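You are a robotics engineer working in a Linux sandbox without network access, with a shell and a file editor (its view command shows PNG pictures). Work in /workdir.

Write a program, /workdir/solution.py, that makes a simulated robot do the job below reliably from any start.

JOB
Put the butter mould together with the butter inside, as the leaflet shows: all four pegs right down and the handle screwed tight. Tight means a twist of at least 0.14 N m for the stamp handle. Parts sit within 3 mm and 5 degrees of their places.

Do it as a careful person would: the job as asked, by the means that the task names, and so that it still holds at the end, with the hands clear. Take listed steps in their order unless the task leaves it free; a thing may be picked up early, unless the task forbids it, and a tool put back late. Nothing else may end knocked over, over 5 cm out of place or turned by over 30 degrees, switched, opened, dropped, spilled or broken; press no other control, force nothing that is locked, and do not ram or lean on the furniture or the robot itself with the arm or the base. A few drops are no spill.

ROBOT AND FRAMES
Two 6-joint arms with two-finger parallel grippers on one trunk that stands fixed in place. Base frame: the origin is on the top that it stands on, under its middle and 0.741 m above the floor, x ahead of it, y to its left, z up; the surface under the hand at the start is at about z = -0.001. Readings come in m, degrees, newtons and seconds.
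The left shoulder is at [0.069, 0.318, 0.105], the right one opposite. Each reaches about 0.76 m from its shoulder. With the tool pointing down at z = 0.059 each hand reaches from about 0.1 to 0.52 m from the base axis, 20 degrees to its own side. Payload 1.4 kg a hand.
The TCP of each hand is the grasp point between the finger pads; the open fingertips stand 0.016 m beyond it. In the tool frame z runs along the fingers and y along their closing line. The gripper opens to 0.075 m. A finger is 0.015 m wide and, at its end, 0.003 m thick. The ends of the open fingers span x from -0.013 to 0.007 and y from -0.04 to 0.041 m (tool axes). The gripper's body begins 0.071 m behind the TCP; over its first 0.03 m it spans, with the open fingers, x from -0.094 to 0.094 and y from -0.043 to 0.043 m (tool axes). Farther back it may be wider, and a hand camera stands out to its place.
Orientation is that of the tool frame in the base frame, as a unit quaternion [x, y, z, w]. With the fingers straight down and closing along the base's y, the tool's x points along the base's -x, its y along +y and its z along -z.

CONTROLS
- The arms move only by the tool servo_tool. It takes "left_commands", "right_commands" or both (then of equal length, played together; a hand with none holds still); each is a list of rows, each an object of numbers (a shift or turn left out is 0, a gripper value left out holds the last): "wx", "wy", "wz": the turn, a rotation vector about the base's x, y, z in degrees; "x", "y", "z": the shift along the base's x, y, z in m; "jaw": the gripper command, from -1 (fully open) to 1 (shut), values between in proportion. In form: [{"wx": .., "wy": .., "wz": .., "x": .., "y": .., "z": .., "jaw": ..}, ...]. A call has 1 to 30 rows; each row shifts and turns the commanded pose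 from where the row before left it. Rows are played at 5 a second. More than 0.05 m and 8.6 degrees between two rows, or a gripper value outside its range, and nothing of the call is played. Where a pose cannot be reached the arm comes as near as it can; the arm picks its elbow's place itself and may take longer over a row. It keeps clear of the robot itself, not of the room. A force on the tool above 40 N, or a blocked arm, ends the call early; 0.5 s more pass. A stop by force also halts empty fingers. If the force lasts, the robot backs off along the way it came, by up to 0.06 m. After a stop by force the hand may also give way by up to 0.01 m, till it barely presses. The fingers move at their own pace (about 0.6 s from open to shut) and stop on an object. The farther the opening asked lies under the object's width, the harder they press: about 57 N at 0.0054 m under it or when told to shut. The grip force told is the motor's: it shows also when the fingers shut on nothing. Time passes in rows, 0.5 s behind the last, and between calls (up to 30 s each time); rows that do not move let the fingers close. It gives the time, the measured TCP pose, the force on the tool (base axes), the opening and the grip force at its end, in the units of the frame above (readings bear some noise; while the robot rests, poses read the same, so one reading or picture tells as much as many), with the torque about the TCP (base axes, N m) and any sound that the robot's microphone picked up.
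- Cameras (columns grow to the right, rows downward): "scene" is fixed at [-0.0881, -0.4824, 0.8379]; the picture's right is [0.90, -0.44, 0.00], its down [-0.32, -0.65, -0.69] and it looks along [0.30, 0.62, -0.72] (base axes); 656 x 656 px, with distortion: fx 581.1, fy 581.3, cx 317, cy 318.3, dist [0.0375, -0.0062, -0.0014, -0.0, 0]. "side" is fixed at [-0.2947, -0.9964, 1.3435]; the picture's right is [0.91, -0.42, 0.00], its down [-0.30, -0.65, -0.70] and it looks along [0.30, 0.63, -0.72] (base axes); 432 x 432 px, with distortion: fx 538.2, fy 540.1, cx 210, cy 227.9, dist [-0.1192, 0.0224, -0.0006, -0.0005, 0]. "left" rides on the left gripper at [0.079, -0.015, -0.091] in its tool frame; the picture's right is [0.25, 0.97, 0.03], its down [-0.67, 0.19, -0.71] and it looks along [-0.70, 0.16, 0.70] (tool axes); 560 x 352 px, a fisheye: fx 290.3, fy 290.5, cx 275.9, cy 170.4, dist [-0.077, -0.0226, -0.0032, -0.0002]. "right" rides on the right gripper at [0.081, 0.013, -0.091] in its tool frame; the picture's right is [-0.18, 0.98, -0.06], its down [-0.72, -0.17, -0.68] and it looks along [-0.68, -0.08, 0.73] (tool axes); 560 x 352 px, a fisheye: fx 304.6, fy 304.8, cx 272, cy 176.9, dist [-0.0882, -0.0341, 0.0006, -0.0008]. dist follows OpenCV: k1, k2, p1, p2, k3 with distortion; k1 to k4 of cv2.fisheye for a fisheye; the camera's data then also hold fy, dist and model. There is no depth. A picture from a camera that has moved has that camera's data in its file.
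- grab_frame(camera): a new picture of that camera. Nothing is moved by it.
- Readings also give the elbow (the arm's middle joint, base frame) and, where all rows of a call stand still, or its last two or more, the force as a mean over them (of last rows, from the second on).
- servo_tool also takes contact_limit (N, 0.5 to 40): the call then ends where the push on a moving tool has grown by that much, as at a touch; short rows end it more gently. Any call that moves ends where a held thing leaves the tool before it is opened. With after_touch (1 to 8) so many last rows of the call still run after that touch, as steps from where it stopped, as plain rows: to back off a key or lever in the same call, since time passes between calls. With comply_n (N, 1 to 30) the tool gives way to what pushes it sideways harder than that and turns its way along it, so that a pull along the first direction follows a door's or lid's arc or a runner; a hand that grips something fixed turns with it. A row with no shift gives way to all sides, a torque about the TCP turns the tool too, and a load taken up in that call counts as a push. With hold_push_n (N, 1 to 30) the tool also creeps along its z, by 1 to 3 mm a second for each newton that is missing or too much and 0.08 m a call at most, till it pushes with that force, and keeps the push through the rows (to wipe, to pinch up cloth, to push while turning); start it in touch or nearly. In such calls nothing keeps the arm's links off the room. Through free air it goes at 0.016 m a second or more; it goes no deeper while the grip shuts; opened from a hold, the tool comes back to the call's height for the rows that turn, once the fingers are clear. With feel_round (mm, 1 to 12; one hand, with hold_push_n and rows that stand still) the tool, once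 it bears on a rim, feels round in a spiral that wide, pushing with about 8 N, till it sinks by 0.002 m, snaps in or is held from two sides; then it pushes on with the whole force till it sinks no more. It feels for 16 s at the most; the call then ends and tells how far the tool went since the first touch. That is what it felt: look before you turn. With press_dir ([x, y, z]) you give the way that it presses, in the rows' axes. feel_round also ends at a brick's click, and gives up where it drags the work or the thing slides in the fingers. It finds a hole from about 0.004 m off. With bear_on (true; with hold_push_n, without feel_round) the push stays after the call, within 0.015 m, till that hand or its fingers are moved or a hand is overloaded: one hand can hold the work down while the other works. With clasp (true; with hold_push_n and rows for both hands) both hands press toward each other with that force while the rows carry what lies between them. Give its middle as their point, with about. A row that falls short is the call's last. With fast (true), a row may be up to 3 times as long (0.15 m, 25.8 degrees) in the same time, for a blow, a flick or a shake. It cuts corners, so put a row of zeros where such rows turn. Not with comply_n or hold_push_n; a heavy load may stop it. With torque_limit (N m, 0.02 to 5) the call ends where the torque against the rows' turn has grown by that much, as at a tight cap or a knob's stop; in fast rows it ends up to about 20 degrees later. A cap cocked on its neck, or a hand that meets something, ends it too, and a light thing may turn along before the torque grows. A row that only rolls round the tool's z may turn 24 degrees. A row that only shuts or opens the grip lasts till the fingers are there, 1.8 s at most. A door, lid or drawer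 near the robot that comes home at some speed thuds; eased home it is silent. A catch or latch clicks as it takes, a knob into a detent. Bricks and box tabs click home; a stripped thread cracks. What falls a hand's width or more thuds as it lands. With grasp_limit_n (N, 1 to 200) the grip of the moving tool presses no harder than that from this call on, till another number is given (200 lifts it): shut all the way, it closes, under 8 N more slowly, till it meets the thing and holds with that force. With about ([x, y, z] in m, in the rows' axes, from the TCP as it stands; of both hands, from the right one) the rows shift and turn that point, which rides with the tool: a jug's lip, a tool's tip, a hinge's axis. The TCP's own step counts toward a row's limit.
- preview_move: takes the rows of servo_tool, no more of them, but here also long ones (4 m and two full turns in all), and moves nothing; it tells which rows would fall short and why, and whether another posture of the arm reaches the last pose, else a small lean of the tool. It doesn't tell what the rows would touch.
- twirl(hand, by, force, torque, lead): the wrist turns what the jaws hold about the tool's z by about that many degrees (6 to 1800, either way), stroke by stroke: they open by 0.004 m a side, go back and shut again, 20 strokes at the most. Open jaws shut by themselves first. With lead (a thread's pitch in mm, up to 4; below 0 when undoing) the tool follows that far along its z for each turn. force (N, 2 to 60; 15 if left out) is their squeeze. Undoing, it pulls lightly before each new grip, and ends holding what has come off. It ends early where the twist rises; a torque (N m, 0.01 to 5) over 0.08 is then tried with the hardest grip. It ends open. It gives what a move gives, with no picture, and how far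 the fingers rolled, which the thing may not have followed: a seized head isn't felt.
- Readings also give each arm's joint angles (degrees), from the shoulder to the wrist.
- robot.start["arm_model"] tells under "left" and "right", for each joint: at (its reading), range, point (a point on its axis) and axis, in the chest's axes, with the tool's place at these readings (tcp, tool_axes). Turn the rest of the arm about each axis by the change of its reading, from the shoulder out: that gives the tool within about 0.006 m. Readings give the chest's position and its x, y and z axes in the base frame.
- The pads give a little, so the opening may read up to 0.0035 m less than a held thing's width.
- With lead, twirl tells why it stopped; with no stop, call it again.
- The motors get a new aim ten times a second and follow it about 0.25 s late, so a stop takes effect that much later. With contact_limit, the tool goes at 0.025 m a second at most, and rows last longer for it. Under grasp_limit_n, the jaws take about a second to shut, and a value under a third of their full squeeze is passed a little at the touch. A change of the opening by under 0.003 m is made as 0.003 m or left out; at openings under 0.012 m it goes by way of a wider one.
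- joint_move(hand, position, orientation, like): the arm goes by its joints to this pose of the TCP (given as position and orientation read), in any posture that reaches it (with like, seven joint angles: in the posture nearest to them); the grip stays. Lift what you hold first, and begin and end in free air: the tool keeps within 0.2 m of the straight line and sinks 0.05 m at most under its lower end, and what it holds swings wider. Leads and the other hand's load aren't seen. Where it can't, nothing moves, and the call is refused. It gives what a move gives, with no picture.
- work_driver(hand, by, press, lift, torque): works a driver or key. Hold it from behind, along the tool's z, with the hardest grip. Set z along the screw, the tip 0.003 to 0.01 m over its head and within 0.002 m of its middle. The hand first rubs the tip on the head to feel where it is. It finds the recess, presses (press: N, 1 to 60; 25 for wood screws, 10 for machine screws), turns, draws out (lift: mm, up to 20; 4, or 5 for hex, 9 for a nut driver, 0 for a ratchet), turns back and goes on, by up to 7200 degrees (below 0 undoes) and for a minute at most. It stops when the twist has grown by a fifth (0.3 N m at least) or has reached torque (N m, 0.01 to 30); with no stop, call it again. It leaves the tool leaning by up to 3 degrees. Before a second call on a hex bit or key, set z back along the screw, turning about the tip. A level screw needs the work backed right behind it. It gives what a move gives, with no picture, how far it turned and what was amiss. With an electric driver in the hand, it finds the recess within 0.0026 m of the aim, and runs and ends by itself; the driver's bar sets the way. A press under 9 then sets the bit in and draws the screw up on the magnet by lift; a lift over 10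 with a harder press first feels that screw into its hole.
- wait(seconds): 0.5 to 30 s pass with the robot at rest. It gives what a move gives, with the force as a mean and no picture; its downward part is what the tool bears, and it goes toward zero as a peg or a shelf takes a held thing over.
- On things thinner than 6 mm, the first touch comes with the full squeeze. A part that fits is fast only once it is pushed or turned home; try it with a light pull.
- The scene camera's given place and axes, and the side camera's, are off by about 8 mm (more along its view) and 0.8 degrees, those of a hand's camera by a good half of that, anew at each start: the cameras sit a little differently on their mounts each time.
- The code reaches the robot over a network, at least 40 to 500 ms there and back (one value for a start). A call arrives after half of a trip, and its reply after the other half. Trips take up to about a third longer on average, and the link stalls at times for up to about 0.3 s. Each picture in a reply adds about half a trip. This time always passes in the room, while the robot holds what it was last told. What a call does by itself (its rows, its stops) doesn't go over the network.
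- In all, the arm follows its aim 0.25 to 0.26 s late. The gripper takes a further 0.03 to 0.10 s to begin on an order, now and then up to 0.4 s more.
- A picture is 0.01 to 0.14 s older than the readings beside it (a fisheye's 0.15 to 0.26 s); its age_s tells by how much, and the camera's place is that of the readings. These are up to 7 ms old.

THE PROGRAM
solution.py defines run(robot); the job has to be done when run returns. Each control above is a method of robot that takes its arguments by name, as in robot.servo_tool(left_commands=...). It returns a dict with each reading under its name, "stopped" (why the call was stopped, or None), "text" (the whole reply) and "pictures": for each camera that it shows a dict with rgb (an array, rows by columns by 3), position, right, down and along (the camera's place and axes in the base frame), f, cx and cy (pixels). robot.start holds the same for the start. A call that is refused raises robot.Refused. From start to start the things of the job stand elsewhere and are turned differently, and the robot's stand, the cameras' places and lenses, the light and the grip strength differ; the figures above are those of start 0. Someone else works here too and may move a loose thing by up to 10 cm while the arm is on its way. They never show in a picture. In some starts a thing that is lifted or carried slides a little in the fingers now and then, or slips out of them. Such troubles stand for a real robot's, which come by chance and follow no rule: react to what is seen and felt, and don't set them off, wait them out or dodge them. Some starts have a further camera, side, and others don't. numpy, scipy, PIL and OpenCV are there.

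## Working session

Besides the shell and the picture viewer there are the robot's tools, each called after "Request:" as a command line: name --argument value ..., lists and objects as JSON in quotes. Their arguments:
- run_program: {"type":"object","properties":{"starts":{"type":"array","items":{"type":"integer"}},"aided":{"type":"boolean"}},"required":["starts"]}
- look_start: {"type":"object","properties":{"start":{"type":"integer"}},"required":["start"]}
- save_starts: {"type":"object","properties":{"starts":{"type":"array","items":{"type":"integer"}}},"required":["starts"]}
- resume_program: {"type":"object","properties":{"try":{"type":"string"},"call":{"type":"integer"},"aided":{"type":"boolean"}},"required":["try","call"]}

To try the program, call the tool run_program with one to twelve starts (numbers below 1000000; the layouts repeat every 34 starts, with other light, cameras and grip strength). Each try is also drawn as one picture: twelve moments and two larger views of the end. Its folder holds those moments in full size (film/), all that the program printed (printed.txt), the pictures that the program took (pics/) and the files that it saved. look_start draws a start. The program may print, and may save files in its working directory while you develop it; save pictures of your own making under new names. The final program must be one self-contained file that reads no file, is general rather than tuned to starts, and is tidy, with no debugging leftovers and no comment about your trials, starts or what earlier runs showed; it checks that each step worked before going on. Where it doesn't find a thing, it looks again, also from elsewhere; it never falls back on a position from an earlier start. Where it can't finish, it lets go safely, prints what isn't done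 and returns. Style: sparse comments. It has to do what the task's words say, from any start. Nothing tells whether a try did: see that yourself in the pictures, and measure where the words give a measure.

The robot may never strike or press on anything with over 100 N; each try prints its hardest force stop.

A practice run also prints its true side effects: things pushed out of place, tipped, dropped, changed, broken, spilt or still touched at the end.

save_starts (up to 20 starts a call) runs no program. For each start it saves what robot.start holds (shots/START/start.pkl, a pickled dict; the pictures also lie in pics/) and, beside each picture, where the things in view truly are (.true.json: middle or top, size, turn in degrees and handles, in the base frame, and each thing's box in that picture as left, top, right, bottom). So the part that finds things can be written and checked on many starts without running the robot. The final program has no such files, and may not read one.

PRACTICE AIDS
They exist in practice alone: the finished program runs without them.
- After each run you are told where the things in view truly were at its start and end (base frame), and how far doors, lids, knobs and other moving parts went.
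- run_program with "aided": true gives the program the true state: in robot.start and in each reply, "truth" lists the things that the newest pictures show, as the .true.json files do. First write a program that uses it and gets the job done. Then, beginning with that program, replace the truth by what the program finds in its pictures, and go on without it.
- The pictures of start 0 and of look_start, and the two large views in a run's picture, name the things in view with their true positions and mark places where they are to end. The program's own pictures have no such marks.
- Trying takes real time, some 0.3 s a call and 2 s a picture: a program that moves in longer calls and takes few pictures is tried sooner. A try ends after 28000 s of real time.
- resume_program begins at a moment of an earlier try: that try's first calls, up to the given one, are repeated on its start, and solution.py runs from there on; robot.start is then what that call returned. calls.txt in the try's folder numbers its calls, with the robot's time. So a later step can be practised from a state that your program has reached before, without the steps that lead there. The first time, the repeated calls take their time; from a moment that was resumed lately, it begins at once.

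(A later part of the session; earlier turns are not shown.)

```bash
cd /workdir && ls && cat src/i_survey.py
```

```text
R0.pkl
R1.pkl
a.txt
b.txt
build.py
cal.pkl
cases.pkl
col.pkl
d0.txt
d1.txt
dev.py
drops.pkl
drops.py
dry.py
dryall.sh
dv.sh
e1.py
e19.py
e2.py
e20.py
e21.py
e22.py
e23.py
e24.py
e25.py
e26.py
e27.py
e28.py
e29.py
e3.py
e30.py
e31.py
e32.py
e33.py
e34.py
ed.py
edit1.py
edit2.py
edit3.py
edit4.py
edit5.py
edit6.py
edit7.py
edit8.py
edit9.py
final_026.py
hist.py
kin0.py
lay.py
look.py
mont.py
mv.py
par.pkl
pics
pk.py
runs
shots
show.py
slides.pkl
sm.sh
solution.py
src
src_015
src_016
src_018
src_019
src_022
src_025
src_027
src_029
src_030
src_035
start0
sum.sh
t1.py
t10.py
t11.py
t12.py
t13.py
t14.py
t14b.py
t15.py
t15b.py
t16.py
t17.py
t18.py
t19.py
t2.py
t20.py
t21.py
t22.py
t23.py
t24.py
t25.py
t26.py
t27.py
t28.py
t29.py
t3.py
t30.py
t31.py
t32.py
t33.py
t34.py
t35.py
t36.py
t37.py
t38.py
t39.py
t4.py
t40.py
t41.py
t42.py
t43.py
t44.py
t45.py
t46.py
t47.py
t48.py
t49.py
t5.py
t50.py
t51.py
t52.py
t53.py
t54.py
t55.py
t56.py
t57.py
t58.py
t59.py
t6.py
t60.py
t61.py
t62.py
t63.py
t64.py
t65.py
t66.py
t67.py
t68.py
t69.py
t7.py
t70.py
t71.py
t72.py
t73.py
t74.py
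t75.py
t76.py
t77.py
t78.py
t79.py
t8.py
t80.py
t81.py
t82.py
t83.py
t84.py
t85.py
t86.py
t9.py
tr.py
tr2.py
why.py
x10.py
x11.py
x12.py
x13.py
x14.py


# ---------------------------------------------------------------- looking round

TABLE = np.array([(x, y) for x in range(50, 810, 150) for y in range(-750, 760, 150)])
GROUND = np.mgrid[-200:900:12, -900:900:12, 0:1].T[0]
HAUNTS = np.array([(x, y, 15) for x in range(60, 620, 180) for y in range(-630, 640, 180)])
YAWS = {"leaflet": range(0, 360, 12), "board": range(0, 180, 10), "rack": range(0, 360, 10), "jar": [0],
        "peg holder": range(0, 180, 10), "handle": range(0, 360, 20), "peg": range(0, 360, 15)}
FIXED, RAW, TUNED = (5, 0.5), (8, 3), (1.5, 0.4)  # how far off a camera's pose may be
WIDE, NARROW = (18, 10, 5, 3), (8, 4, 3)
IN_HAND = np.array([1.2, 0.4, 0.8, 0.7, 2, 0.7])

# The poses in which a part rests on a level face.
RESTS = {
    "long side": [pose()],
    "end piece": [pose()],
    "peg": [pose(Z * 7) @ turn(Y * 90) @ pose(-Z * 34)],
    "butter": [pose()],
    "stamp": [pose()],
    "handle": [pose(Z * 16.2) @ turn(Y * 85) @ pose(-Z * 25), pose()],
}


def slides(*ranges):
    """Moves of a part between the pads: sideways, downward, and tipping."""
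    return np.array([pose(PAD + (x, 0, z), rot(Y * tilt)) @ pose(-PAD) for x, z, tilt in itertools.product(*ranges)])


# The slides that are tried where less than a share of a held part's outline is seen.
PLATE_SLIDES = [(0.83, slides(range(-16, 17, 8), range(-7, 15, 7), range(-36, 37, 12)))]
SLIDES = [(0.6, slides((0, -5, 5), (0, 6), (0, -12, 12))), (0.42, slides((0, -5, 5), (0, 6), (-24, 24, -36, 36)))]


def tumbles(part, height):
    """The ways in which a part may have come to lie or lean on something so high, as turns about its middle."""
    if part.kind in ("peg", "handle"):
        angles = [(0, pitch, yaw) for pitch in range(0, 181, 22)
                  for yaw in np.linspace(0, 360, int(1 + 26 * np.sin(pitch * RAD)), endpoint=False)]
    else:
        angles = itertools.product(range(0, 360 if part.kind == "stamp" else 180, 30), (0, -20, 20, -50, 50, 90), range(0, 180, 12))
    corners = part.shape.points - part.shape.centre
    return [pose(Z * (height - (corners @ R[2]).min() - part.shape.centre[2]), R) for R in attitudes(angles)]


def toppled(shape, T):
    """The pose turned about the middle, so that the face under the middle lies level."""
    planes, centre = Solid(shape.points).planes, apply(T, shape.centre)
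    face = T[:3, :3] @ planes[(planes[:, :3] @ T[2, :3] / (planes @ np.r_[shape.centre, 1])).argmax(), :3]
    return pose(centre, rot(unit(np.cross(Z, face)) * angle(face, -Z))) @ pose(-centre) @ T


def assemblage(kind):
    """A thing as it rests on the table, with what it holds."""
    root = Thing(kind, pose())
    if kind == "rack":
        return [root] + [Thing(plate, pose((0, y, 10)), root, (4, 0.6, 0.3, 2, 0.3, 0.7)) for plate, y, _ in SLOTS]
    if kind == "peg holder":
        return [root] + [Thing("peg", pose((x, 0, 6)), root, (0.7, 0.7, 0.3, 1.2, 1.2, 0)) for x in (-69, -23, 23, 69)]
    return [root]


def strays(family):
    """The ways in which one plate may stand elsewhere in the rack: in its slot, or in a gap beside it."""
    return [{plate: pose((0, at, 10))} for plate, (_, y, _) in zip(family[1:], SLOTS) for at in (y - 26, y, y + 26)
            if family[0].kind == "rack" and abs(at) < 80 and abs(at - plate.T[1, 3]) > 13]


def around(point):
    return point[:2] + np.array(list(itertools.product((-65, 65), repeat=2)))


def leeway(root, shift, yaw):
    """A loose part may lie on something. What was found level stays so, but close views tell the butter's tilt."""
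    give = min(shift, 3) * (root.kind in RESTS)
    tilt = give * (abs(root.T[2, :3]).max() < 0.9999 or root.kind == "butter" and shift < 10)
    return shift, shift, give, tilt, tilt, yaw


class Lookout(Scene):
    def __init__(self, robot):
        super().__init__(robot)
        self.tuned = []
        self.board = None
        balls = [arm.balls(arm.q[None], arm.width) for arm in self.arms]
        rings = [ring(r + 20, 0) + c for centres, radii in balls for c, r in zip(centres[0], radii)]
        self.ground = np.vstack(rings + [ring(125, 0) + foot for foot in FOOT.values()])[:, :2]

    def doubt(self, view):
        return FIXED if not view.arm else TUNED if view.arm in self.tuned else RAW

    def make_way(self, arm):
        if not self.other(arm).held:
            self.park(self.other(arm))

    def note_table(self, view):
        """Widens the known part of the table by what a view shows. Beyond it there may be a wall."""
        share, inside = view.picture.sample(paint_shares(view)["table"].astype(np.float32), apply(inv(view.eye()), GROUND))
        seen = inside & (share > 0.7) & (unit(view.eye()[:3, 3] - GROUND)[..., 2] > 0.3)
        self.ground = np.vstack([self.ground, GROUND[cv2.erode(seen.astype(np.uint8), np.ones((3, 3))) > 0, :2]])
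        self.walls = ConvexHull(self.ground).equations
        return view

    def sweep(self):
        """Pictures of the whole table, from high above it and from the fixed cameras."""
        def roomy(q):
            return self.clearance(arm, q[None], 75)[0] > 10

        views = []
        for camera, data in self.robot.start["pictures"].items():
            self.note_table(View(data, self.arms, next((a for a in self.arms if a.hand == camera), None)))
        for arm in self.arms:
            arm.parking = TUCKED + arm.q * (1, 0, 0, 0, 0, 1)
            arm.follow([arm.parking])
            self.note_table(self.view(arm.hand))
        for arm in self.arms:
            for swing, width in ((-65, 75), (-25, 8), (15, 75), (55, 30)):
                postures = TUCKED + arm.outward * np.array([(swing - less, 0, 0, 0, 30, -90) for less in (0, 15, 30)])
                for q in list(filter(roomy, postures))[:1]:
                    arm.open(width)
                    self.travel(arm, q)
                    views.append(self.note_table(self.view(arm.hand)))
            arm.open()
            arm.parking = next(filter(roomy, TUCKED + np.outer(range(65, -11, -15), np.eye(6)[0]) * arm.outward), arm.parking)
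            log("parking", arm.parking, len(views))  #DEV
            self.park(arm)
        return views + [self.note_table(self.view(camera)) for camera in self.robot.start["pictures"] if camera not in HANDS]

    def fit_mount(self, arm, views):
        """Corrects the hand camera's place by where it sees the fingers."""
        def tools(mount, reaches):
            for view in views:
                nodes = gripper(Node(None, inv(mount), spread=(4, 0.2)), view.width, traced=True)
                fit(view.picture, nodes, reaches)
                yield nodes[2].support + nodes[3].support, nodes[0]

        best = max(tools(arm.mount, (30, 20, 10, 5, 3)), key=first)[1].T
        shifts = [offset(best, tool.T) for _, tool in tools(inv(best), (5, 3, 3))]
        arm.mount = inv(best @ twist(np.median(shifts, 0)))

    def face(self, point, near, slant=0, steep=1.0):
        """Turns a hand's camera on a point from a new place, the line of sight changed by slant. Gives the arm, or None."""
        def sameness(q):
            before, after = (arm.place(np.array([arm.q, q])) @ arm.mount)[:, :3, 3] - point
            return abs(angle(before, after) - slant) + angle(after, Z) / 4 if slant else abs(norm(q - arm.q) - 40)

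        for arm in sorted(self.tuned or self.arms, key=lambda a: (not a.held, norm(FOOT[a.hand] - point))):
            self.make_way(arm)
            if not arm.held and arm.width < 70:
                arm.open()
            for q in sorted(self.viewpoints(arm, point, near, 12 + 3 * slant, steep), key=sameness):
                if self.route(arm, q, 40) is not None:
                    self.travel(arm, q, 40)
                    return arm
        return None

    def glimpse(self, point, near, slant=0):
        arm = self.face(point, near, slant)
        return [self.view(arm.hand)] if arm else []

    def find(self, views, family, spots, least, yaws=None):
        """Moves the family to where the views show it best. Tells whether they do."""
        root, others = family[0], [t for t in self.things if t not in family]
        before, leads = root.T, []
        turns = [turn(Z * yaw) for yaw in yaws or YAWS.get(root.kind, range(0, 180, 12))]
        for view, root.T in itertools.product(views, RESTS.get(root.kind, [before])):
            leads += [(score, move @ root.T, view) for score, move in proposals(view, family, others, spots, turns)[:3]]
        best = None
        top = (0, 0)  #DEV
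        for score, root.T, view in sorted(leads, key=first, reverse=True)[:12]:
            for stray in [{}] + strays(family):
                spreads = {**dict.fromkeys(family), **dict.fromkeys(stray, (6, 3, 0, 0, 0, 1)), root: leeway(root, 15, 8)}
                match = Match(view, others + family, spreads, self.doubt(view), (14, 8, 5, 3), stray)
                total = score + match.support(*family) - 0.05 * len(stray)
                top = max(top, (score, total - score), key=sum)  #DEV
                if total > least:
                    least, best, strayed = total, match, stray
        root.T = before
        if best:
            best.accept()
            for plate in strayed:
                plate.rest(root, plate.T, (4, 1.5, 0.3, 1, 0.3, 1.5))
        log("find", root.kind, bool(best), "%.2f+%.2f" % top, root.centre(), best and best.view.arm and best.view.arm.hand, error(root), [round(t.T[1, 3]) for t in family[1:] if t.kind in PLATES] or "")  #DEV
        return best is not None

    def confirm(self, family, yaws=None):
        """Tells whether a closer view shows the family at the same place."""
        root = family[0]
        for _ in range(2):
            before = root.centre()
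            views = self.glimpse(before, 190 + root.shape.radius)
            if self.find(views, family, [before[:2]], 1.2, yaws) and norm(root.centre() - before) < 35:
                return True
        return False

    def hunt(self, family, points, yaws=None):
        """Looks at one point after the other until the family is found."""
        return any(self.find(self.glimpse(point, 250 + family[0].shape.radius), family, around(point), 1.2, yaws)
                   and self.confirm(family, yaws) for point in points)

    def align(self, view, others):
        """Corrects a view by the things that it shows, and marks where it has none of their edges."""
        spreads = {t: t.spread if t.parent else leeway(t, 1.5, 0.6) for t in others if t.kind not in ("leaflet", "jar")}
        match = Match(view, others, spreads, TUNED, NARROW)
        view.slack = match.tool() @ inv(view.unslacked())
        view.strange = np.ones(view.picture.rgb.shape[:2], np.float32)
        for node in filter(lambda node: node.shape, match.shapes):
            u, v = view.picture.project(trace(view.picture, node, match.shapes, 1.0)[0])[0].round().astype(int).T
            view.strange[v, u] = 0
        view.strange = cv2.erode(view.strange, np.ones((3, 3)))

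    def grounded(self, part, T, view):
        """The pose moved along the line of sight until the part touches something."""
        depths = np.arange(-60, 31)
        shifts = np.outer(depths, unit(apply(T, part.shape.centre) - view.eye()[:3, 3]))
        gaps = self.distance(apply(T, part.shape.outposts) + shifts[:, None], [part]).min(1)
        return pose(shifts[(abs(gaps) + abs(depths) / 6).argmin()]) @ T

    def leads(self, view, part, point):
        """The likeliest poses of a fallen part near a point, not all of them at one place."""
        def ray(T):
            return unit(apply(T, part.shape.centre) - view.eye()[:3, 3])

        others, leads, found = [t for t in self.things if t is not part], [], []
        for spots, height in ((around(point), 8), ([self.board.centre()[:2]], 84)):
            if norm(spots[0] - point[:2]) < 200:
                found += proposals(view, [Thing(part.kind, pose())], others, spots, tumbles(part, height), view.strange)
        for _, T in sorted(found, key=first, reverse=True)[:300]:
            if len(leads) < 24 and sum(norm(ray(T) - ray(lead)) < 0.1 for lead in leads) < 10:
                leads.append(self.grounded(part, T, view))
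        return leads

    def weigh(self, views, part, T, lying=False):
        """Fits a guess at a part's pose to one view after the other. Gives its merit, how many views show it, and the pose."""
        if lying:
            T = self.grounded(part, toppled(part.shape, T), views[0])
        scatter, matches = np.diag(np.square(level(12, 12, 0.01 if lying else 12))), []
        least = scatter / 150
        for view, reaches in [(view, (12, 6, 3)) for view in views] + [(view, (4, 3)) for view in views]:
            matches.append(Match(view, self.things, {part: scatter}, (2.5, 0.4), reaches, {part: T}))
            T, pivot = matches[-1].pose(part), matches[-1].nodes[part].parent
            axes = np.kron(np.eye(2), pivot.T[:3, :3])
            scatter = axes @ pivot.scatter @ axes.T + least
        matches = matches[len(views):]
        counts = np.array([match.nodes[part].count for match in matches])
        merit = counts @ [match.merit(part) for match in matches] / (counts.sum() + 4) + 0.06 * lying
        afloat = abs(self.distance(apply(T, part.shape.outposts), [part]).min()) * (norm(offset(part.origin, T)[:5]) > 6)
        return merit - np.clip(afloat - 4, 0, 5) / 50, sum(match.support(part) > 0.5 for match in matches), T

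    def recover(self, part, point):
        """Tells whether two views agree on a loose part near a point, however it lies."""
        views, guesses = [], [part.origin]
        for near in (260, 190, 190, 220):
            views = self.glimpse(point, near + part.shape.radius, 35) + views[:1]
            if not views:
                break
            self.align(views[0], [t for t in self.things if t is not part])
            fits = sorted((self.weigh(views, part, T) for T in guesses + self.leads(views[0], part, point)), key=first)
            merit, shown, T = max(fits + [self.weigh(views, part, T, True) for *_, T in fits[-4:]], key=first)
            point, guesses = apply(T, part.shape.centre), [part.origin, T]
            log("recover", part.kind, "%.2f" % merit, shown, point, round(angle(T[:3, 2], Z)), error(Thing(part.kind, T)))  #DEV
            if merit < 0.6:
                break
            if merit > 0.72 and shown == 2:
                part.rest(None, T)
                return True
        return False

    def seek(self, root):
        """Finds a thing again that was moved or has fallen."""
        last = root.centre() * (1, 1, 0) + Z * 20
        points = [last] * 3 + sorted(HAUNTS, key=lambda point: norm(point - last))
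        if root.kind in RESTS:
            found = any(self.recover(root, point) for point in points[1:10] + points)
        else:
            found = self.hunt(self.family(root), points, range(-40, 41, 8))
        if not found:
            raise Trouble(f"the {root.kind} is not to be found")

    def discover(self, views, kind):
        family = assemblage(kind)
        if not (self.find(views, family, TABLE, 1.15) and self.confirm(family) or self.hunt(family, sorted(HAUNTS, key=norm) * 2)):
            raise Trouble(f"the {kind} is not to be found")
        self.things += family
        return family[0]

    def sight_board(self, arm, reaches):
        """The readings, the tool's pose as seen from the board, and its weights. None if the board is not seen."""
        view, board = self.view(arm.hand), self.board
        match = Match(view, self.things, {board: None}, (12, 4), reaches)
        if match.support(board) < 0.65:
            if not self.find([view], [board], around(board.centre()), 1.35, range(-40, 41, 8)):
                return None
            match = Match(view, self.things, {board: None}, (12, 4), (6, 3))
        scatter = match.slack.scatter + np.diag([0.4] * 3 + [0.15] * 3) ** 2
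        return view.read, view.way, inv(board.T) @ match.tool(), np.linalg.inv(np.linalg.cholesky(scatter))

    def tune(self, arm):
        """Learns the arm's errors from views of the board. Two odd views in a row mean that the board was moved."""
        board, known = self.board, self.board.T
        self.make_way(arm)
        postures = self.viewpoints(arm, board.centre(), 235, 300)
        postures = postures[np.argsort(-postures[:, 1])[:max((postures[:, 1] > -32).sum(), 60)]]
        sightings, used, odd = [], [], 0
        for _ in range(min(28, len(postures))):
            apart = norm((postures[:, None] - (used or [np.median(postures, 0)])) / (1, 1, 1, 1, 1, 2.5)).min(1)
            used.append(postures[apart.argmax() if used else apart.argmin()])
            path, before = self.route(arm, used[-1], 50), board.centre()
            if path is None or not arm.follow(path):
                continue
            sighting = self.sight_board(arm, (40, 25, 12, 6, 3, 3)[min(len(sightings), 2):])
            if not sighting:
                continue
            sightings = sightings * bool(norm(board.centre() - before) < 15) + [sighting]
            placed, misfits = arm.calibrate(sightings, board.T, 25)
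            log("tune", arm.hand, misfits, placed[:3, 3], arm.errors[0])  #DEV
            odd = (odd + 1) * (misfits[-1] >= max(misfits.max(), 5))
            if misfits.max() > 5 and len(sightings) > 1:
                del sightings[misfits.argmax()]
                if odd == 2:
                    sightings, odd = [sighting], 0
                placed, _ = arm.calibrate(sightings, board.T, 25)
            board.T = placed
            if len(sightings) == 8:
                break
        if len(sightings) > 5:
            if self.tuned and norm(offset(known, board.T)) < 14:
                board.T, _ = arm.calibrate(sightings, known, 0.5)
            self.tuned.append(arm)

    def survey(self):
        views = self.sweep()
        for arm in self.arms:
            self.fit_mount(arm, [view for view in views if view.arm is arm])
        for kind in ("leaflet", "jar", "tile"):
            family = assemblage(kind)
            self.things += family * self.find(views, family, TABLE, 1.25)
        behind = next((t.T[:2, 1] for t in self.things if t.kind == "leaflet"), X[:2])  # the leaflet has its back to the wall
        self.walls = self.walls[self.walls[:, :2] @ behind > 0.7]
        self.board = self.discover(views, "board")
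        for arm in sorted(self.arms, key=lambda a: norm(FOOT[a.hand] - self.board.centre())):
            self.tune(arm)
        if not self.tuned:
            raise Trouble("no hand sees the board well enough")
        for thing in self.things[:-1]:
            self.find(views, [thing], [thing.centre()[:2]], 1.25)
        for kind in ("rack", "peg holder", "butter", "stamp", "handle"):
            self.discover(views, kind)
        self.unknown = 0

    def look(self, arm, root, wide=False, loose=()):
        """Updates a thing, what stands on it and what the hand holds from a new picture."""
        view, family, held = self.view(arm.hand), self.family(root), arm.held
        spreads = {t: t.spread for t in family + self.family(held) if t.spread is not None}
        if root:
            spreads[root] = leeway(root, 6, 3) if wide else leeway(root, 1.5, 0.6)
        spreads.update(loose)
        match = Match(view, self.things, spreads, TUNED, WIDE if wide else NARROW)
        log("look", "%.2f" % match.support(*family), "slack", offset(pose(), match.slack.T), *["| %s %.2f/%d %s" % (t.kind, match.support(t), match.nodes[t].count, offset(t.T, match.pose(t))) for t in spreads if t is root or t is held or t in loose])  #DEV
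        if root and match.support(*family) < 0.5:
            raise Lost(root)
        match.accept()
        arm.slack = view.slack
        if held:
            carried = held.kind in PLATES and np.ndim(held.spread) == 1
            for enough, moves in PLATE_SLIDES if carried else SLIDES:
                margin = 0.07 if carried else 0.17 + 5 / (match.nodes[held].count + 5)
                self.refit(match, held, moves @ held.T, IN_HAND * (3, 1, 4, 1, 3, 1), enough, margin)
            arm.blind = (arm.blind + 1) * (match.support(held) < 0.42)
            if arm.blind:
                raise Lost(held)
        return match

    def refit(self, match, part, guesses, spread, enough, margin):
        """Unless a match shows enough of a part, moves the part to a guess that the picture shows clearly better."""
        if match.support(part) < enough:
            best = max((Match(match.view, self.things, {part: spread}, None, (12, 6, 3), {part: T}) for T in guesses),
                       key=lambda other: other.support(part))
            log("slide? %s %.2f -> %.2f" % (part.kind, match.support(part), best.support(part)), offset(part.T, best.pose(part)), "TAKEN" * int(best.support(part) > max(match.support(part) + margin, 0.55)))  #DEV
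            if best.support(part) > max(match.support(part) + margin, 0.55):
                part.rest(part.parent, best.pose(part), 1.5 * np.array(part.spread))
                match.nodes[part] = best.nodes[part]
```

```bash
cd /workdir && cat src/m_job.py | head -c 29000
```

```text
# ---------------------------------------------------------------- the job

PARTS = 2 * PLATES + 4 * ("peg",) + ("butter", "stamp", "handle")
PITCH, THREAD = 1.75, 2160  # the stud takes six turns
PECKS = 7  # tries at a rim with one grasp
STRIDE = 6  # degrees between the poses of a stroke
TIGHT = 0.25  # N m beyond the running torque


class Job(Planner):
    def __init__(self, robot):
        super().__init__(robot)
        self.seats, self.tight, self.nudged = [], False, False

    def pick(self, arm, part, grasp):
        """Grips a part. Tells whether it did, which it does not where the part has moved."""
        width = HANDLING[part.kind].width(grasp)

        def tool(up=0.0):
            return lifted(part.world() @ grasp, up)

        def stays(wide, limit):
            before = part.centre()
            match = self.look(arm, part.root(), wide)
            log("part %.2f/%d" % (match.support(part), match.nodes[part].count), error(part))  #DEV
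            if match.support(part) < 0.3:
                part.rest(None, part.world())
                raise Lost(part)
            return norm(part.centre() - before) < limit

        def room(opening, *heights):
            return self.clearance(arm, arm.reach(np.array([tool(up) for up in heights])), opening, [part]).min()

        def roomiest():
            return max(np.minimum(width + np.array([26, 18, 12, 8]), 75), key=lambda w: min(room(w, 4, 15, above), (w - width) / 2))

        self.make_way(arm)
        part.origin = part.world()
        above = ((apply(part.world(), part.shape.points) - tool()[:3, 3]) @ upward(tool())).max() + 28
        if room(arm.width, above, above + 20) < 12:
            arm.open(roomiest())
        self.travel(arm, arm.reach(tool(above + 20)))
        if not stays(True, 15):
            return False
        arm.line(tool(above))
        if not stays(False, 6):
            return False
        goal, opening = tool(), roomiest()
        arm.open(opening)
        if arm.line(goal):
            arm.settle(goal, (1.2, 0.7, 1.2, 1, 1.5, 1), PAD, goal[:3, :3], 5)
        miss = offset(arm.world(), goal)
        if norm(miss) > 9 or part.kind == "butter" and abs(miss[3::2]).max() > 2.5 + self.daring / 2:
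            self.withdraw(arm)
            raise Lost(part.root())
        if part.kind == "butter":
            arm.grip_softly(min(width, HANDLING["butter"].size))
        else:
            arm.grip()
        log("gripped %.1f" % arm.width, arm.reply[arm.hand + "_grasp_force"], offset(arm.world(), goal))  #DEV
        if not 0.72 * width - 1 < arm.width < width + 4.5:
            arm.open(max(opening, arm.width + 8))
            self.withdraw(arm)
            raise Lost(part.root())
        spread = IN_HAND * (0.6 if part.kind == "peg" else 1)
        part.rest(arm, twist(offset(arm.world(), goal) * (1, 0, 1, 0, 1, 0)) @ inv(grasp), spread)
        arm.held, arm.load = part, HANDLING[part.kind].weight
        return True

    @staticmethod
    def withdraw(arm):
        arm.line(lifted(arm.world(), 42), 5)
        arm.open()

    def fetch(self, seat):
        """Takes up a seat's part, by a grasp that brings it there or to a stopover."""
        part, place, seated = seat.part, seat, seat.entered()
        cost, grasp, arm = self.direct(part, part.world(), seat)
        if cost > 16 and part.root().kind == "peg holder" and from_feet(part.centre()) < 125 and not self.nudged:
            return self.nudge(part.root(), part)
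        if cost > 10 or seated:
            choices = {a: self.grasps(a, part, part.world()) for a in self.tuned}
            other = (np.inf, None, None, None) if seated else self.stopover(part, choices, seat)
            if other[0] < 1.5 * cost - (6 if seat.fall else 14):
                cost, grasp, arm, place = other
            elif seated or not np.isfinite(cost):
                options = [(c, g, a, seat if seated else None) for a in choices for g, c in zip(*choices[a])]
                cost, grasp, arm, place = min(options, key=first, default=other)
        if not np.isfinite(cost):
            self.daring += 4
            raise Trouble(f"no hand can take the {seat.kind}")
        self.daring += 2 * (60 < cost < ASKEW)
        log("PLAN", part.kind, arm.hand, "tilt %.0f cost %.1f" % (np.arctan2(-grasp[2, 0], -grasp[2, 2]) / RAD, cost), "direct" if place is seat else place and place.T[:3, 3])  #DEV
        if self.pick(arm, part, grasp):
            seat.via, seat.blocked = place, []
            if not seated:
                arm.line(pose(Z * (HANDLING[part.kind].draw + 15)) @ arm.world(), 4, False)

    def nudge(self, tray, part):
        """Slides a tray by a little, since a part in it stands too close to the robot for the hands."""
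        def room(shift):
            corners = apply(tray.T, tray.shape.outposts) + shift
            free = np.minimum(self.distance(corners, self.family(tray), table=False), STAND.distance(corners))
            return from_feet(part.centre() + shift) + 5 * min(free.min() - 4, 0)

        shift = max(ring(36, 0), key=room)
        place = Seat(tray.kind, None, pose(shift) @ tray.T, part=tray)
        options = [(c, g, a) for a in self.tuned for g, c in zip(*self.grasps(a, tray, tray.T))]
        _, grasp, arm = min(options, key=first, default=(0, None, None))
        log("NUDGE", shift, _, arm and arm.hand)  #DEV
        self.nudged = not arm or self.pick(arm, tray, grasp)
        if arm and arm.held:
            arm.line(pose(shift + 2 * Z) @ arm.world(), 4, False)
            self.release(arm, place, 62)

    def hand_over(self, giver, seat):
        """A part that cannot be set upright is held out to the other hand, or else laid down as it hangs."""
        part, taker = giver.held, self.other(giver)
        posture, grasp = self.meeting(giver, seat)
        if grasp is None:
            self.abandon(giver)
        log("MEET", posture, inv(giver.held.T)[:3, 3], grasp[:3, 3])  #DEV
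        self.park(taker)
        self.travel(giver, posture)
        giver.relax()
        self.look(giver, None)
        hold = giver, part.T, part.spread
        part.rest(None, part.world())
        for _ in range(4):
            with contextlib.suppress(Trouble):
                if self.pick(taker, part, grasp):
                    break
        else:
            part.rest(*hold)
            self.park(taker)
            self.abandon(giver)
        seat.via, seat.blocked = seat, []
        giver.let_go()
        giver.open()
        giver.line(giver.world() @ pose(-Z * 45))
        self.park(giver)

    def square(self, arm, seat):
        """Lets the held plate settle on the board and grips it anew, since pictures tell its height and tilt too roughly."""
        part = seat.part
        arm.step(arm.dip(part.T[:3, 3], max(seat.miss()[2] + 1, 1)))
        arm.relax()
        arm.held = None
        arm.open(18)
        excess = apply(inv(seat.frame() @ seat.T) @ arm.world(), PAD)[2] - 50
        if excess > 3:
            arm.step(arm.dip(PAD, excess))
        arm.held = part
        arm.grip()
        for _ in range(2):
            miss = seat.miss() * (1, 1, 0, 0, 1, 1)
            T = inv(arm.world()) @ seat.frame() @ pose(seat.T[:3, 3] + miss[:3], rot(miss[3:]) @ seat.T[:3, :3])
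            along = np.r_[3 * T[:3, 0], 0, 0, 0]
            part.rest(arm, T, np.diag(IN_HAND * (0.15, 1, 0.2, 1, 0.1, 1)) ** 2 + np.outer(along, along))
            self.look(arm, seat.root, True)
            log("squared", excess.round(1), seat.miss(), error(part, seat))  #DEV
        seat.bias[2] = 1

    def approach(self, arm, seat):
        """Brings the held part up to its seat. Tells whether it did, which it does not where the seat has moved."""
        def before(aside):
            return seat.tool(seat.way * (seat.rim + 7) + aside * seat.outward)

        hover = before(12)
        top = max([apply(t.world(), t.shape.points)[:, 2].max() for t in self.family(seat.root)], default=0)
        self.make_way(arm)
        self.travel(arm, arm.reach(pose(Z * max(top + 20 - apply(hover, arm.cargo())[:, 2].min(), 20)) @ hover))
        self.look(arm, seat.root, True)
        if norm(offset(hover, before(12))[:3]) > 5:
            return False
        arm.line(pose(3 * (1 - seat.way[2]) * Z) @ before(3))
        return True

    def enter(self, arm, seat):
        """Brings the held part a little way into its seat. Tells whether it is in."""
        part, way = seat.part, seat.way
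        if way[2]:
            self.look(arm, seat.root)
        else:
            self.square(arm, seat)
        dips, drift = part.kind not in PLATES, np.zeros(3)
        for _ in range(PECKS):
            trial = seat.likeliest()
            for last in (False, True):
                tip, start = part.T[:3, 3], seat.tool(way * (seat.rim + 3) + trial)
                if dips:
                    start = arm.place(arm.solve(seat.tool(way * (seat.rim - 0.5) + trial - drift)) + arm.dip(tip, -3.5))
                arm.settle(start, np.multiply(seat.aim, 1 if last else 2), tip, seat.frame()[:3, :3], 8 if last else 3)
                if not last:
                    self.look(arm, seat.root)
                log("settled", seat.miss(), trial if last else error(part, seat))  #DEV
            for _ in range(2):
                if dips:
                    arm.step(arm.dip(tip, seat.out() - seat.rim + (10 if seat.fall else 6)))
                else:
                    arm.push(seat.tool(way * (seat.rim - 6) + trial), 12, 1 if way[2] else 4)
                if seat.entered() or seat.out() > seat.rim - 1:
                    break
            strayed = seat.aside() - trial
            drift = (drift + 0.5 * strayed * (abs(strayed) > 0.5)).clip(-1.5, 1.5)
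            self.look(arm, seat.root)
            log("pecked", seat.miss(), strayed, arm.reply[arm.hand + "_force"], error(part, seat))  #DEV
            snagged = seat.snagged()
            if seat.entered() and not snagged:
                return True
            seat.blocked = [] if snagged else seat.blocked + [trial + strayed, seat.aside()]
            seat.back_out(13 if snagged else 5)
            if snagged:
                return False
        raise Trouble(f"the {part.kind} does not go into its place")

    def put(self, arm, seat):
        """Takes the held part to its seat and lets go."""
        part, way = seat.part, seat.way
        opening = max(HANDLING[part.kind].size, arm.width) + 9
        if not (seat.base and seat.entered()):
            if not self.approach(arm, seat) or seat.base and not self.enter(arm, seat):
                return
        if seat.fall:
            heights = np.arange(22, seat.fall + 6, 2)
            room = self.clearance(arm, arm.solve(np.array([seat.tool(Z * h) for h in heights])), opening)
            part.rest(arm, part.T, IN_HAND * (0.08, 0.08, 0.08, 0.08, 1, 0.08))  # the walls hide too much of it
            ahead = 0.6 * np.sign(seat.sight()[0])  # it lands a little nearer than it looks
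            if not self.hover(arm, seat, X * ahead + Z * heights[np.minimum(room, 3).argmax()]):
                part.rest(arm, part.T, 2 * IN_HAND)
                return seat.back_out(13)
        elif way[2]:
            for pull in (0, 2, 4, 6):
                if pull:
                    arm.line(seat.tool(seat.outward * pull + Z * (seat.out() + 2)), 3, False)
                arm.push(seat.tool(seat.outward * pull - seat.beyond * way), 9, 1 + (pull > 0))
                log("pushed", seat.miss())  #DEV
                if seat.out() < 2.5 or not seat.outward.any():
                    break
        else:
            seat.bias[1] += seat.aside()[1] - seat.aside()[1].clip(-0.6, 0.6)  # or it would drag a side along
            arm.push(seat.tool(-0.2 * Z - seat.beyond * way, 0.8 * np.cross(Z, way)), 8, 4)
            log("pushed", seat.miss())  #DEV
        self.release(arm, seat, opening)

    def hover(self, arm, seat, shift):
        """Centres the held part over its seat. Tells whether it hangs free."""
        arm.line(seat.tool(shift), 3, False)
        for _ in range(4):
            self.look(arm, seat.root, not seat.fall)
            log("hover", seat.miss(), error(seat.part, seat))  #DEV
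            if seat.snagged():
                return False
            before = arm.q
            arm.settle(seat.tool(shift), seat.aim, apply(seat.part.T, 15 * Z), seat.frame()[:3, :3], 5)
            if abs(arm.q - before).max() < 0.5:
                break
        log("hovered", seat.miss())  #DEV
        return True

    def release(self, arm, seat, opening):
        part, way = seat.part, seat.way
        sinks = seat.fall or way[2] and seat.entered() and part.kind != "peg"
        arm.relax()
        out = 0 if sinks else seat.out()
        felt = pose((seat.aside() + seat.bias) * (1, 1, 0) + way * out * (out > 1.5)) @ seat.T
        arm.let_go()
        part.rest(seat.base, pose(way * out * (out > 5)) @ seat.T, seat.spread)
        part.T = felt
        arm.open(opening)
        self.withdraw(arm)
        if seat.base:
            self.inspect(seat, arm)

    def inspect(self, seat, arm=None):
        """Notes whether the part is seen to sit right. If not, it gets a second and a third look from elsewhere."""
        part, spread = seat.part, np.maximum(seat.spread, (1.5, 1.5, max(seat.miss()[2], 1.5), 1.5, 1.5, 0))
        supports = []
        for again in (not arm, True, True):
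            if again:
                arm = self.face(part.centre(), 200, steep=0.7 if part.kind == "peg" else 1) or arm or self.tuned[0]
            match = self.look(arm, self.board, True, {part: spread})
            if part.kind in PLATES or seat.out() > 3:
                self.refit(match, part, seat.drifts() if part.kind in PLATES else [seat.T], spread, 0.72, 0.12)
            supports.append(match.support(part))
            seen = np.mean(supports) > (0.62 if seat.fall else 0.56)
            seat.filled = seen and (abs(seat.miss()) < seat.allowed).all()
            log("RESULT", part.kind, seat.filled, "%.2f/%d" % (match.support(part), match.nodes[part].count), seat.miss(), error(part, seat))  #DEV
            if seat.filled:
                return
        if not seen:
            part.rest(None, part.world())
            self.seek(part)

    def deliver(self, arm, seat):
        """Takes the held part to where it is bound, or to a place on the table if its grasp does not serve."""
        def turned(place):
            return self.carry(arm, part, *hold, place)[2]

        part, hold = arm.held, (inv(arm.held.T)[None], np.zeros(1))
        if seat.via and turned(seat.via) is None or len(seat.blocked) >= 2 * PECKS and part.kind != "peg":
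            seat.via = self.stopover(part, {arm: hold}, seat)[3]
        if seat.via:
            part.rest(arm, part.T @ inv(turned(seat.via)), part.spread)
            self.put(arm, seat.via)
        else:
            self.hand_over(arm, seat)

    def fill(self, seat):
        """Takes the next step toward filling a seat. Tells whether it is filled."""
        arm = next((a for a in self.arms if a.held), None)
        checkpoint(self, "held" if arm else seat.kind)  #DEV
        if seat.kind == "end piece":
            seat.rim = FITS[seat.kind][0] + max(side.miss()[:3] @ seat.way for side in self.seats[:2])
        if not arm:
            if not seat.filled:
                self.fetch(seat)
        elif seat.entered():
            self.put(arm, seat)
        elif arm.blind > 1:
            self.abandon(arm)
        else:
            self.deliver(arm, seat)
        return seat.filled

    def insist(self, step, seat):
        """Repeats a step until it has worked, finding again what gets lost on the way."""
        lost, troubles = None, []
        for _ in range(20):
            try:
                if lost and lost is seat.part and norm(seat.miss()[:2]) < 25:
                    lost.rest(seat.base, seat.T, seat.spread)
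                    self.inspect(seat)
                elif lost:
                    if isinstance(seat.part.parent, Arm) and seat.entered():
                        seat.back_out(13)
                    self.seek(lost)
                lost = None
                if step(seat):
                    return
            except Lost as trouble:
                lost = None if isinstance(trouble.thing.parent, Arm) else trouble.thing
                log("LOST", trouble.thing.kind)  #DEV
            except Trouble as trouble:
                log("TROUBLE", trouble)  #DEV
                troubles.append(trouble)
                if len(troubles) == 4:
                    raise
        raise Trouble(f"the {seat.kind} does not stay in its place")

    def arc(self, handle, stroke, lead=0.0):
        """Tool poses round the handle's ball, over the middle of the mould."""
        height = handle.world()[2, 3] + 33
        return np.array([pose(apply(self.board.T, Z * (height - lead * k * STRIDE / 360))) @ grasp
                         for k, grasp in enumerate(stroke)])

    def come_to(self, handle):
        """Puts open fingers round the handle. Gives the arm and the grasps through which it can turn."""
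        options = []
        for arm, tilt in itertools.product(self.tuned, (0, -4, -8, -14)):
            ahead = self.board.centre() - FOOT[arm.hand]
            grasps = [turn(Z * (heading(ahead) + a)) @ turn(Y * tilt) @ pose(6 * Z, DOWN) for a in range(102, -103, -STRIDE)]
            able = self.strains(arm, handle, self.arc(handle, grasps), [0 * Z, -10 * Z], 48) < 2
            for good, run in itertools.groupby(zip(grasps, able), lambda item: item[1]):
                stroke = [grasp for grasp, _ in run]
                if good and len(stroke) > 5:
                    options.append((len(stroke) - norm(ahead) / 30 + tilt / 3, arm, stroke))
        if not options:
            raise Trouble("no hand can turn the handle")
        _, arm, stroke = max(options, key=first)
        middle = [stroke[len(stroke) // 2]]
        log("STROKE", arm.hand, len(stroke), round(angle(-Z, stroke[0][:3, 2])))  #DEV
        self.make_way(arm)
        self.travel(arm, arm.reach(pose(Z * 45) @ self.arc(handle, middle)[0]))
        self.look(arm, self.board, True)
        arm.open(48)
        arm.line(self.arc(handle, middle)[0])
        return arm, stroke

    def take_handle(self, arm, handle, grasp, force):
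        if self.look(arm, self.board, True).support(handle) < 0.4:
            raise Trouble("the handle is off its stud")
        arm.settle(self.arc(handle, [grasp])[0], (1, 1, 1.5, 1.5, 1.5, 5), tries=4)
        arm.grip(force)
        if abs(arm.width - 32.5) > 4:
            arm.open(48)
            raise Trouble("the handle is not between the fingers")

    def screw(self, seat):
        """Turns the handle down in strokes, the last ones slowly, until it is tight."""
        handle, rolled, running = seat.part, 0, [0.07]
        handle.spread = (0.5, 0.5, 5, 1, 1, 0)
        arm, stroke = self.come_to(handle)
        span = STRIDE * (len(stroke) - 1)
        for _ in range(2 * THREAD // span):
            now = abs(arm.solve(self.arc(handle, stroke))[:, 5] - arm.q[5]).argmin()
            arm.follow(arm.reach(self.arc(handle, stroke[now::-1])), 35)
            force, pace = (40, 9) if rolled + span > THREAD - 100 or seat.out() < -7.5 else (18, 35)
            self.take_handle(arm, handle, stroke[0], force)
            turning = arm.follow(arm.reach(self.arc(handle, stroke, PITCH)), pace, False, torque_limit=0.12)
            rolled += span
            log("stroke", pace, turning, arm.torque, seat.out().round(1), seat.base.T[:3, 3], error(handle))  #DEV
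            if turning and arm.torque < np.median(running) + 0.12:
                running.append(arm.torque)
            elif self.tighten(arm, np.median(running) + TIGHT) and seat.out() < -5:
                arm.relax()
                arm.open(48)
                self.withdraw(arm)
                return True
            arm.open(48)
        raise Trouble("the handle does not get tight")

    @staticmethod
    def tighten(arm, torque):
        """Leads the last joint ever farther while the others keep the hand over the stud. Tells whether it held."""
        start, urge = arm.world(), np.zeros(6)
        for _ in range(16):
            if arm.torque > torque:
                return True
            rolled = offset(start, arm.world())[5]
            arm.follow([arm.solve(start @ turn(Z * (rolled + 1)))], 6, False, urge)
            urge[5] -= 0.5 * (offset(start, arm.world())[5] < rolled + 0.8 and urge[5] > -3)
            log("tighten", arm.torque, offset(start, arm.world()), urge[5])  #DEV
        return False

    def straighten(self, seat):
        """Tightening leaves the stamp askew. It is lifted by the handle and set down in the middle."""
        stamp, handle = seat.part, self.seats[-1].part
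        self.inspect(seat)
        for _ in range(4):
            arm, stroke = self.come_to(handle)
            self.take_handle(arm, handle, stroke[len(stroke) // 2], 40)
            T = inv(arm.world()) @ stamp.world()
            stamp.rest(arm, pose(-Y * T[1, 3]) @ T, 1.5 * IN_HAND)
            arm.held, arm.load = stamp, HANDLING["stamp"].weight
            with contextlib.suppress(Lost):
                self.hover(arm, seat, 3 * Z)
                arm.step(arm.dip(stamp.T[:3, 3], seat.out()))
            self.release(arm, seat, 48)
            self.inspect(seat)
            if seat.filled and norm(seat.miss()[:2]) < 1.5 and abs(seat.miss()[5]) < 2.8:
                break
        return True

    def review(self, count):
        """How far each part is off its place, by some views of the mould."""
        misses = []
        for _ in range(count):
            arm = self.face(self.board.centre() + Z * 45, 215) or self.tuned[0]
            match = self.look(arm, self.board, True, {s.part: (0.5, 0.5, 2, 1, 1, 0) for s in self.seats[4:8]})
            for seat in self.seats[:4] * (len(self.seats) <= 4):
                self.refit(match, seat.part, seat.drifts(), seat.spread, 0.72, 0.15)
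            misses.append([seat.miss() for seat in self.seats])
            log("CREEP", np.array(misses[-1])[:4, 0], *[error(s.part, s)[5:].split("]")[0].split()[:2] for s in self.seats[:4]])  #DEV
        return np.median(misses, 0)

    def close_up(self, _):
        """The frame creeps in its play. Where it stands out, the end piece is pushed home again."""
        count, limit = (3, 1.9) if self.tight else (1, 2.4)
        misses = self.review(count)
        for beyond in (1.5, 1.5, 3, 3):
            proud, k = max((max(misses[[0, 1, k], :3] @ self.seats[k].way), k) for k in range(2, min(len(misses), 4)))
            if proud < limit:
                break
            end = self.seats[k]
            end.filled, end.beyond, end.bias = False, beyond, 0.6 * Z
            with contextlib.suppress(Trouble):
                self.insist(self.fill, end)
            misses = self.review(count)
        for seat, miss in zip(self.seats[:8], misses):
            seat.filled = norm(miss[:3]) < 3 and norm(miss[3:5]) < 5
        return True

    def assemble(self, *seats):
        """Fills some seats of one kind."""
        for k, seat in enumerate(seats):
            if resumed(self, seat):  #DEV
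                continue  #DEV
            if len(self.seats) in (3, 4, 8) and not seat.part:
                self.insist(self.close_up, self.seats[2])
            seat.part, self.daring = seat.part or self.allot(seats[k:]), 0
            self.seats.append(seat)
            for arm in self.arms:
                arm.shy = SHY
            self.insist(self.fill, seat)
        return seats

    def work(self):
        """The leaflet's steps in their order."""
        self.survey()
        board = self.board
        sides = self.assemble(*[Seat("long side", board, pose((0, s * 36.7, 20))) for s in SIGNS])
        ends = self.assemble(*[Seat("end piece", board, flat(s * 61, 0, 20, 90), s * X) for s in SIGNS])
        self.assemble(*[Seat("peg", side.part, pose((s * 75.6, 0, 14))) for s in SIGNS for side in sides])
        butter, = self.assemble(Seat("butter", board, pose(Z * 30)))
        butter.part.spread, butter.part.margin = None, 5  # from now on the inside shows only through dark slits
        stamp, = self.assemble(Seat("stamp", board, pose(Z * 74)))
        handle, = self.assemble(Seat("handle", stamp.part, pose(Z * 26.5)))
        checkpoint(self, "screw")  #DEV
        self.insist(self.screw, handle)
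        self.tight = True
        self.insist(self.straighten, stamp)
        self.insist(self.close_up, ends[0])

    def stand_back(self):
        """Sets down what is still held and takes the hands clear."""
        for arm in sorted(self.arms, key=lambda a: not a.held):
            with contextlib.suppress(Trouble, self.robot.Refused):
                if arm.held and not any(seat.part is arm.held and seat.entered() for seat in self.seats):
                    self.set_aside(arm)
            with contextlib.suppress(Trouble, self.robot.Refused):
                self.unhand(arm)
                self.park(arm)

    def unhand(self, arm):
        arm.let_go()
        if arm.width < 70:
            arm.open(arm.width + 9)
            self.withdraw(arm)

    def set_aside(self, arm):
        """Lowers the held part, as it hangs, on to a free spot of the table."""
        for spot in self.free_spots(arm.held):
            tool = flat(*spot, heading(spot - FOOT[arm.hand]) - arm.q[0]) @ pose(R=arm.world()[:3, :3])
            tool[2, 3] = 1 - apply(tool, arm.cargo())[:, 2].min()
            if np.isfinite(self.strains(arm, arm.held, tool[None], [0 * Z, 20 * Z], arm.width + 9)[0]):
                self.travel(arm, arm.reach(pose(Z * 40) @ tool))
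                arm.line(tool)
                return

    def abandon(self, arm):
        part = arm.held
        self.set_aside(arm)
        self.unhand(arm)
        raise Lost(part)

    def undone(self):
        missing = list(PARTS)
        for seat in self.seats:
            if seat.filled:
                missing.remove(seat.kind)
        return [f"{kind} not in its place" for kind in missing] + ["handle not tight"] * (not self.tight)


def run(robot):
    job = Job(robot)
    try:
        job.work()
    except (Trouble, robot.Refused) as trouble:
        print(f"Giving up: {trouble}.")
        log(traceback.format_exc())  #DEV
    job.stand_back()
    print(f"Not done: {', '.join(job.undone())}." if job.undone() else "The mould is together and the handle is tight.")
```

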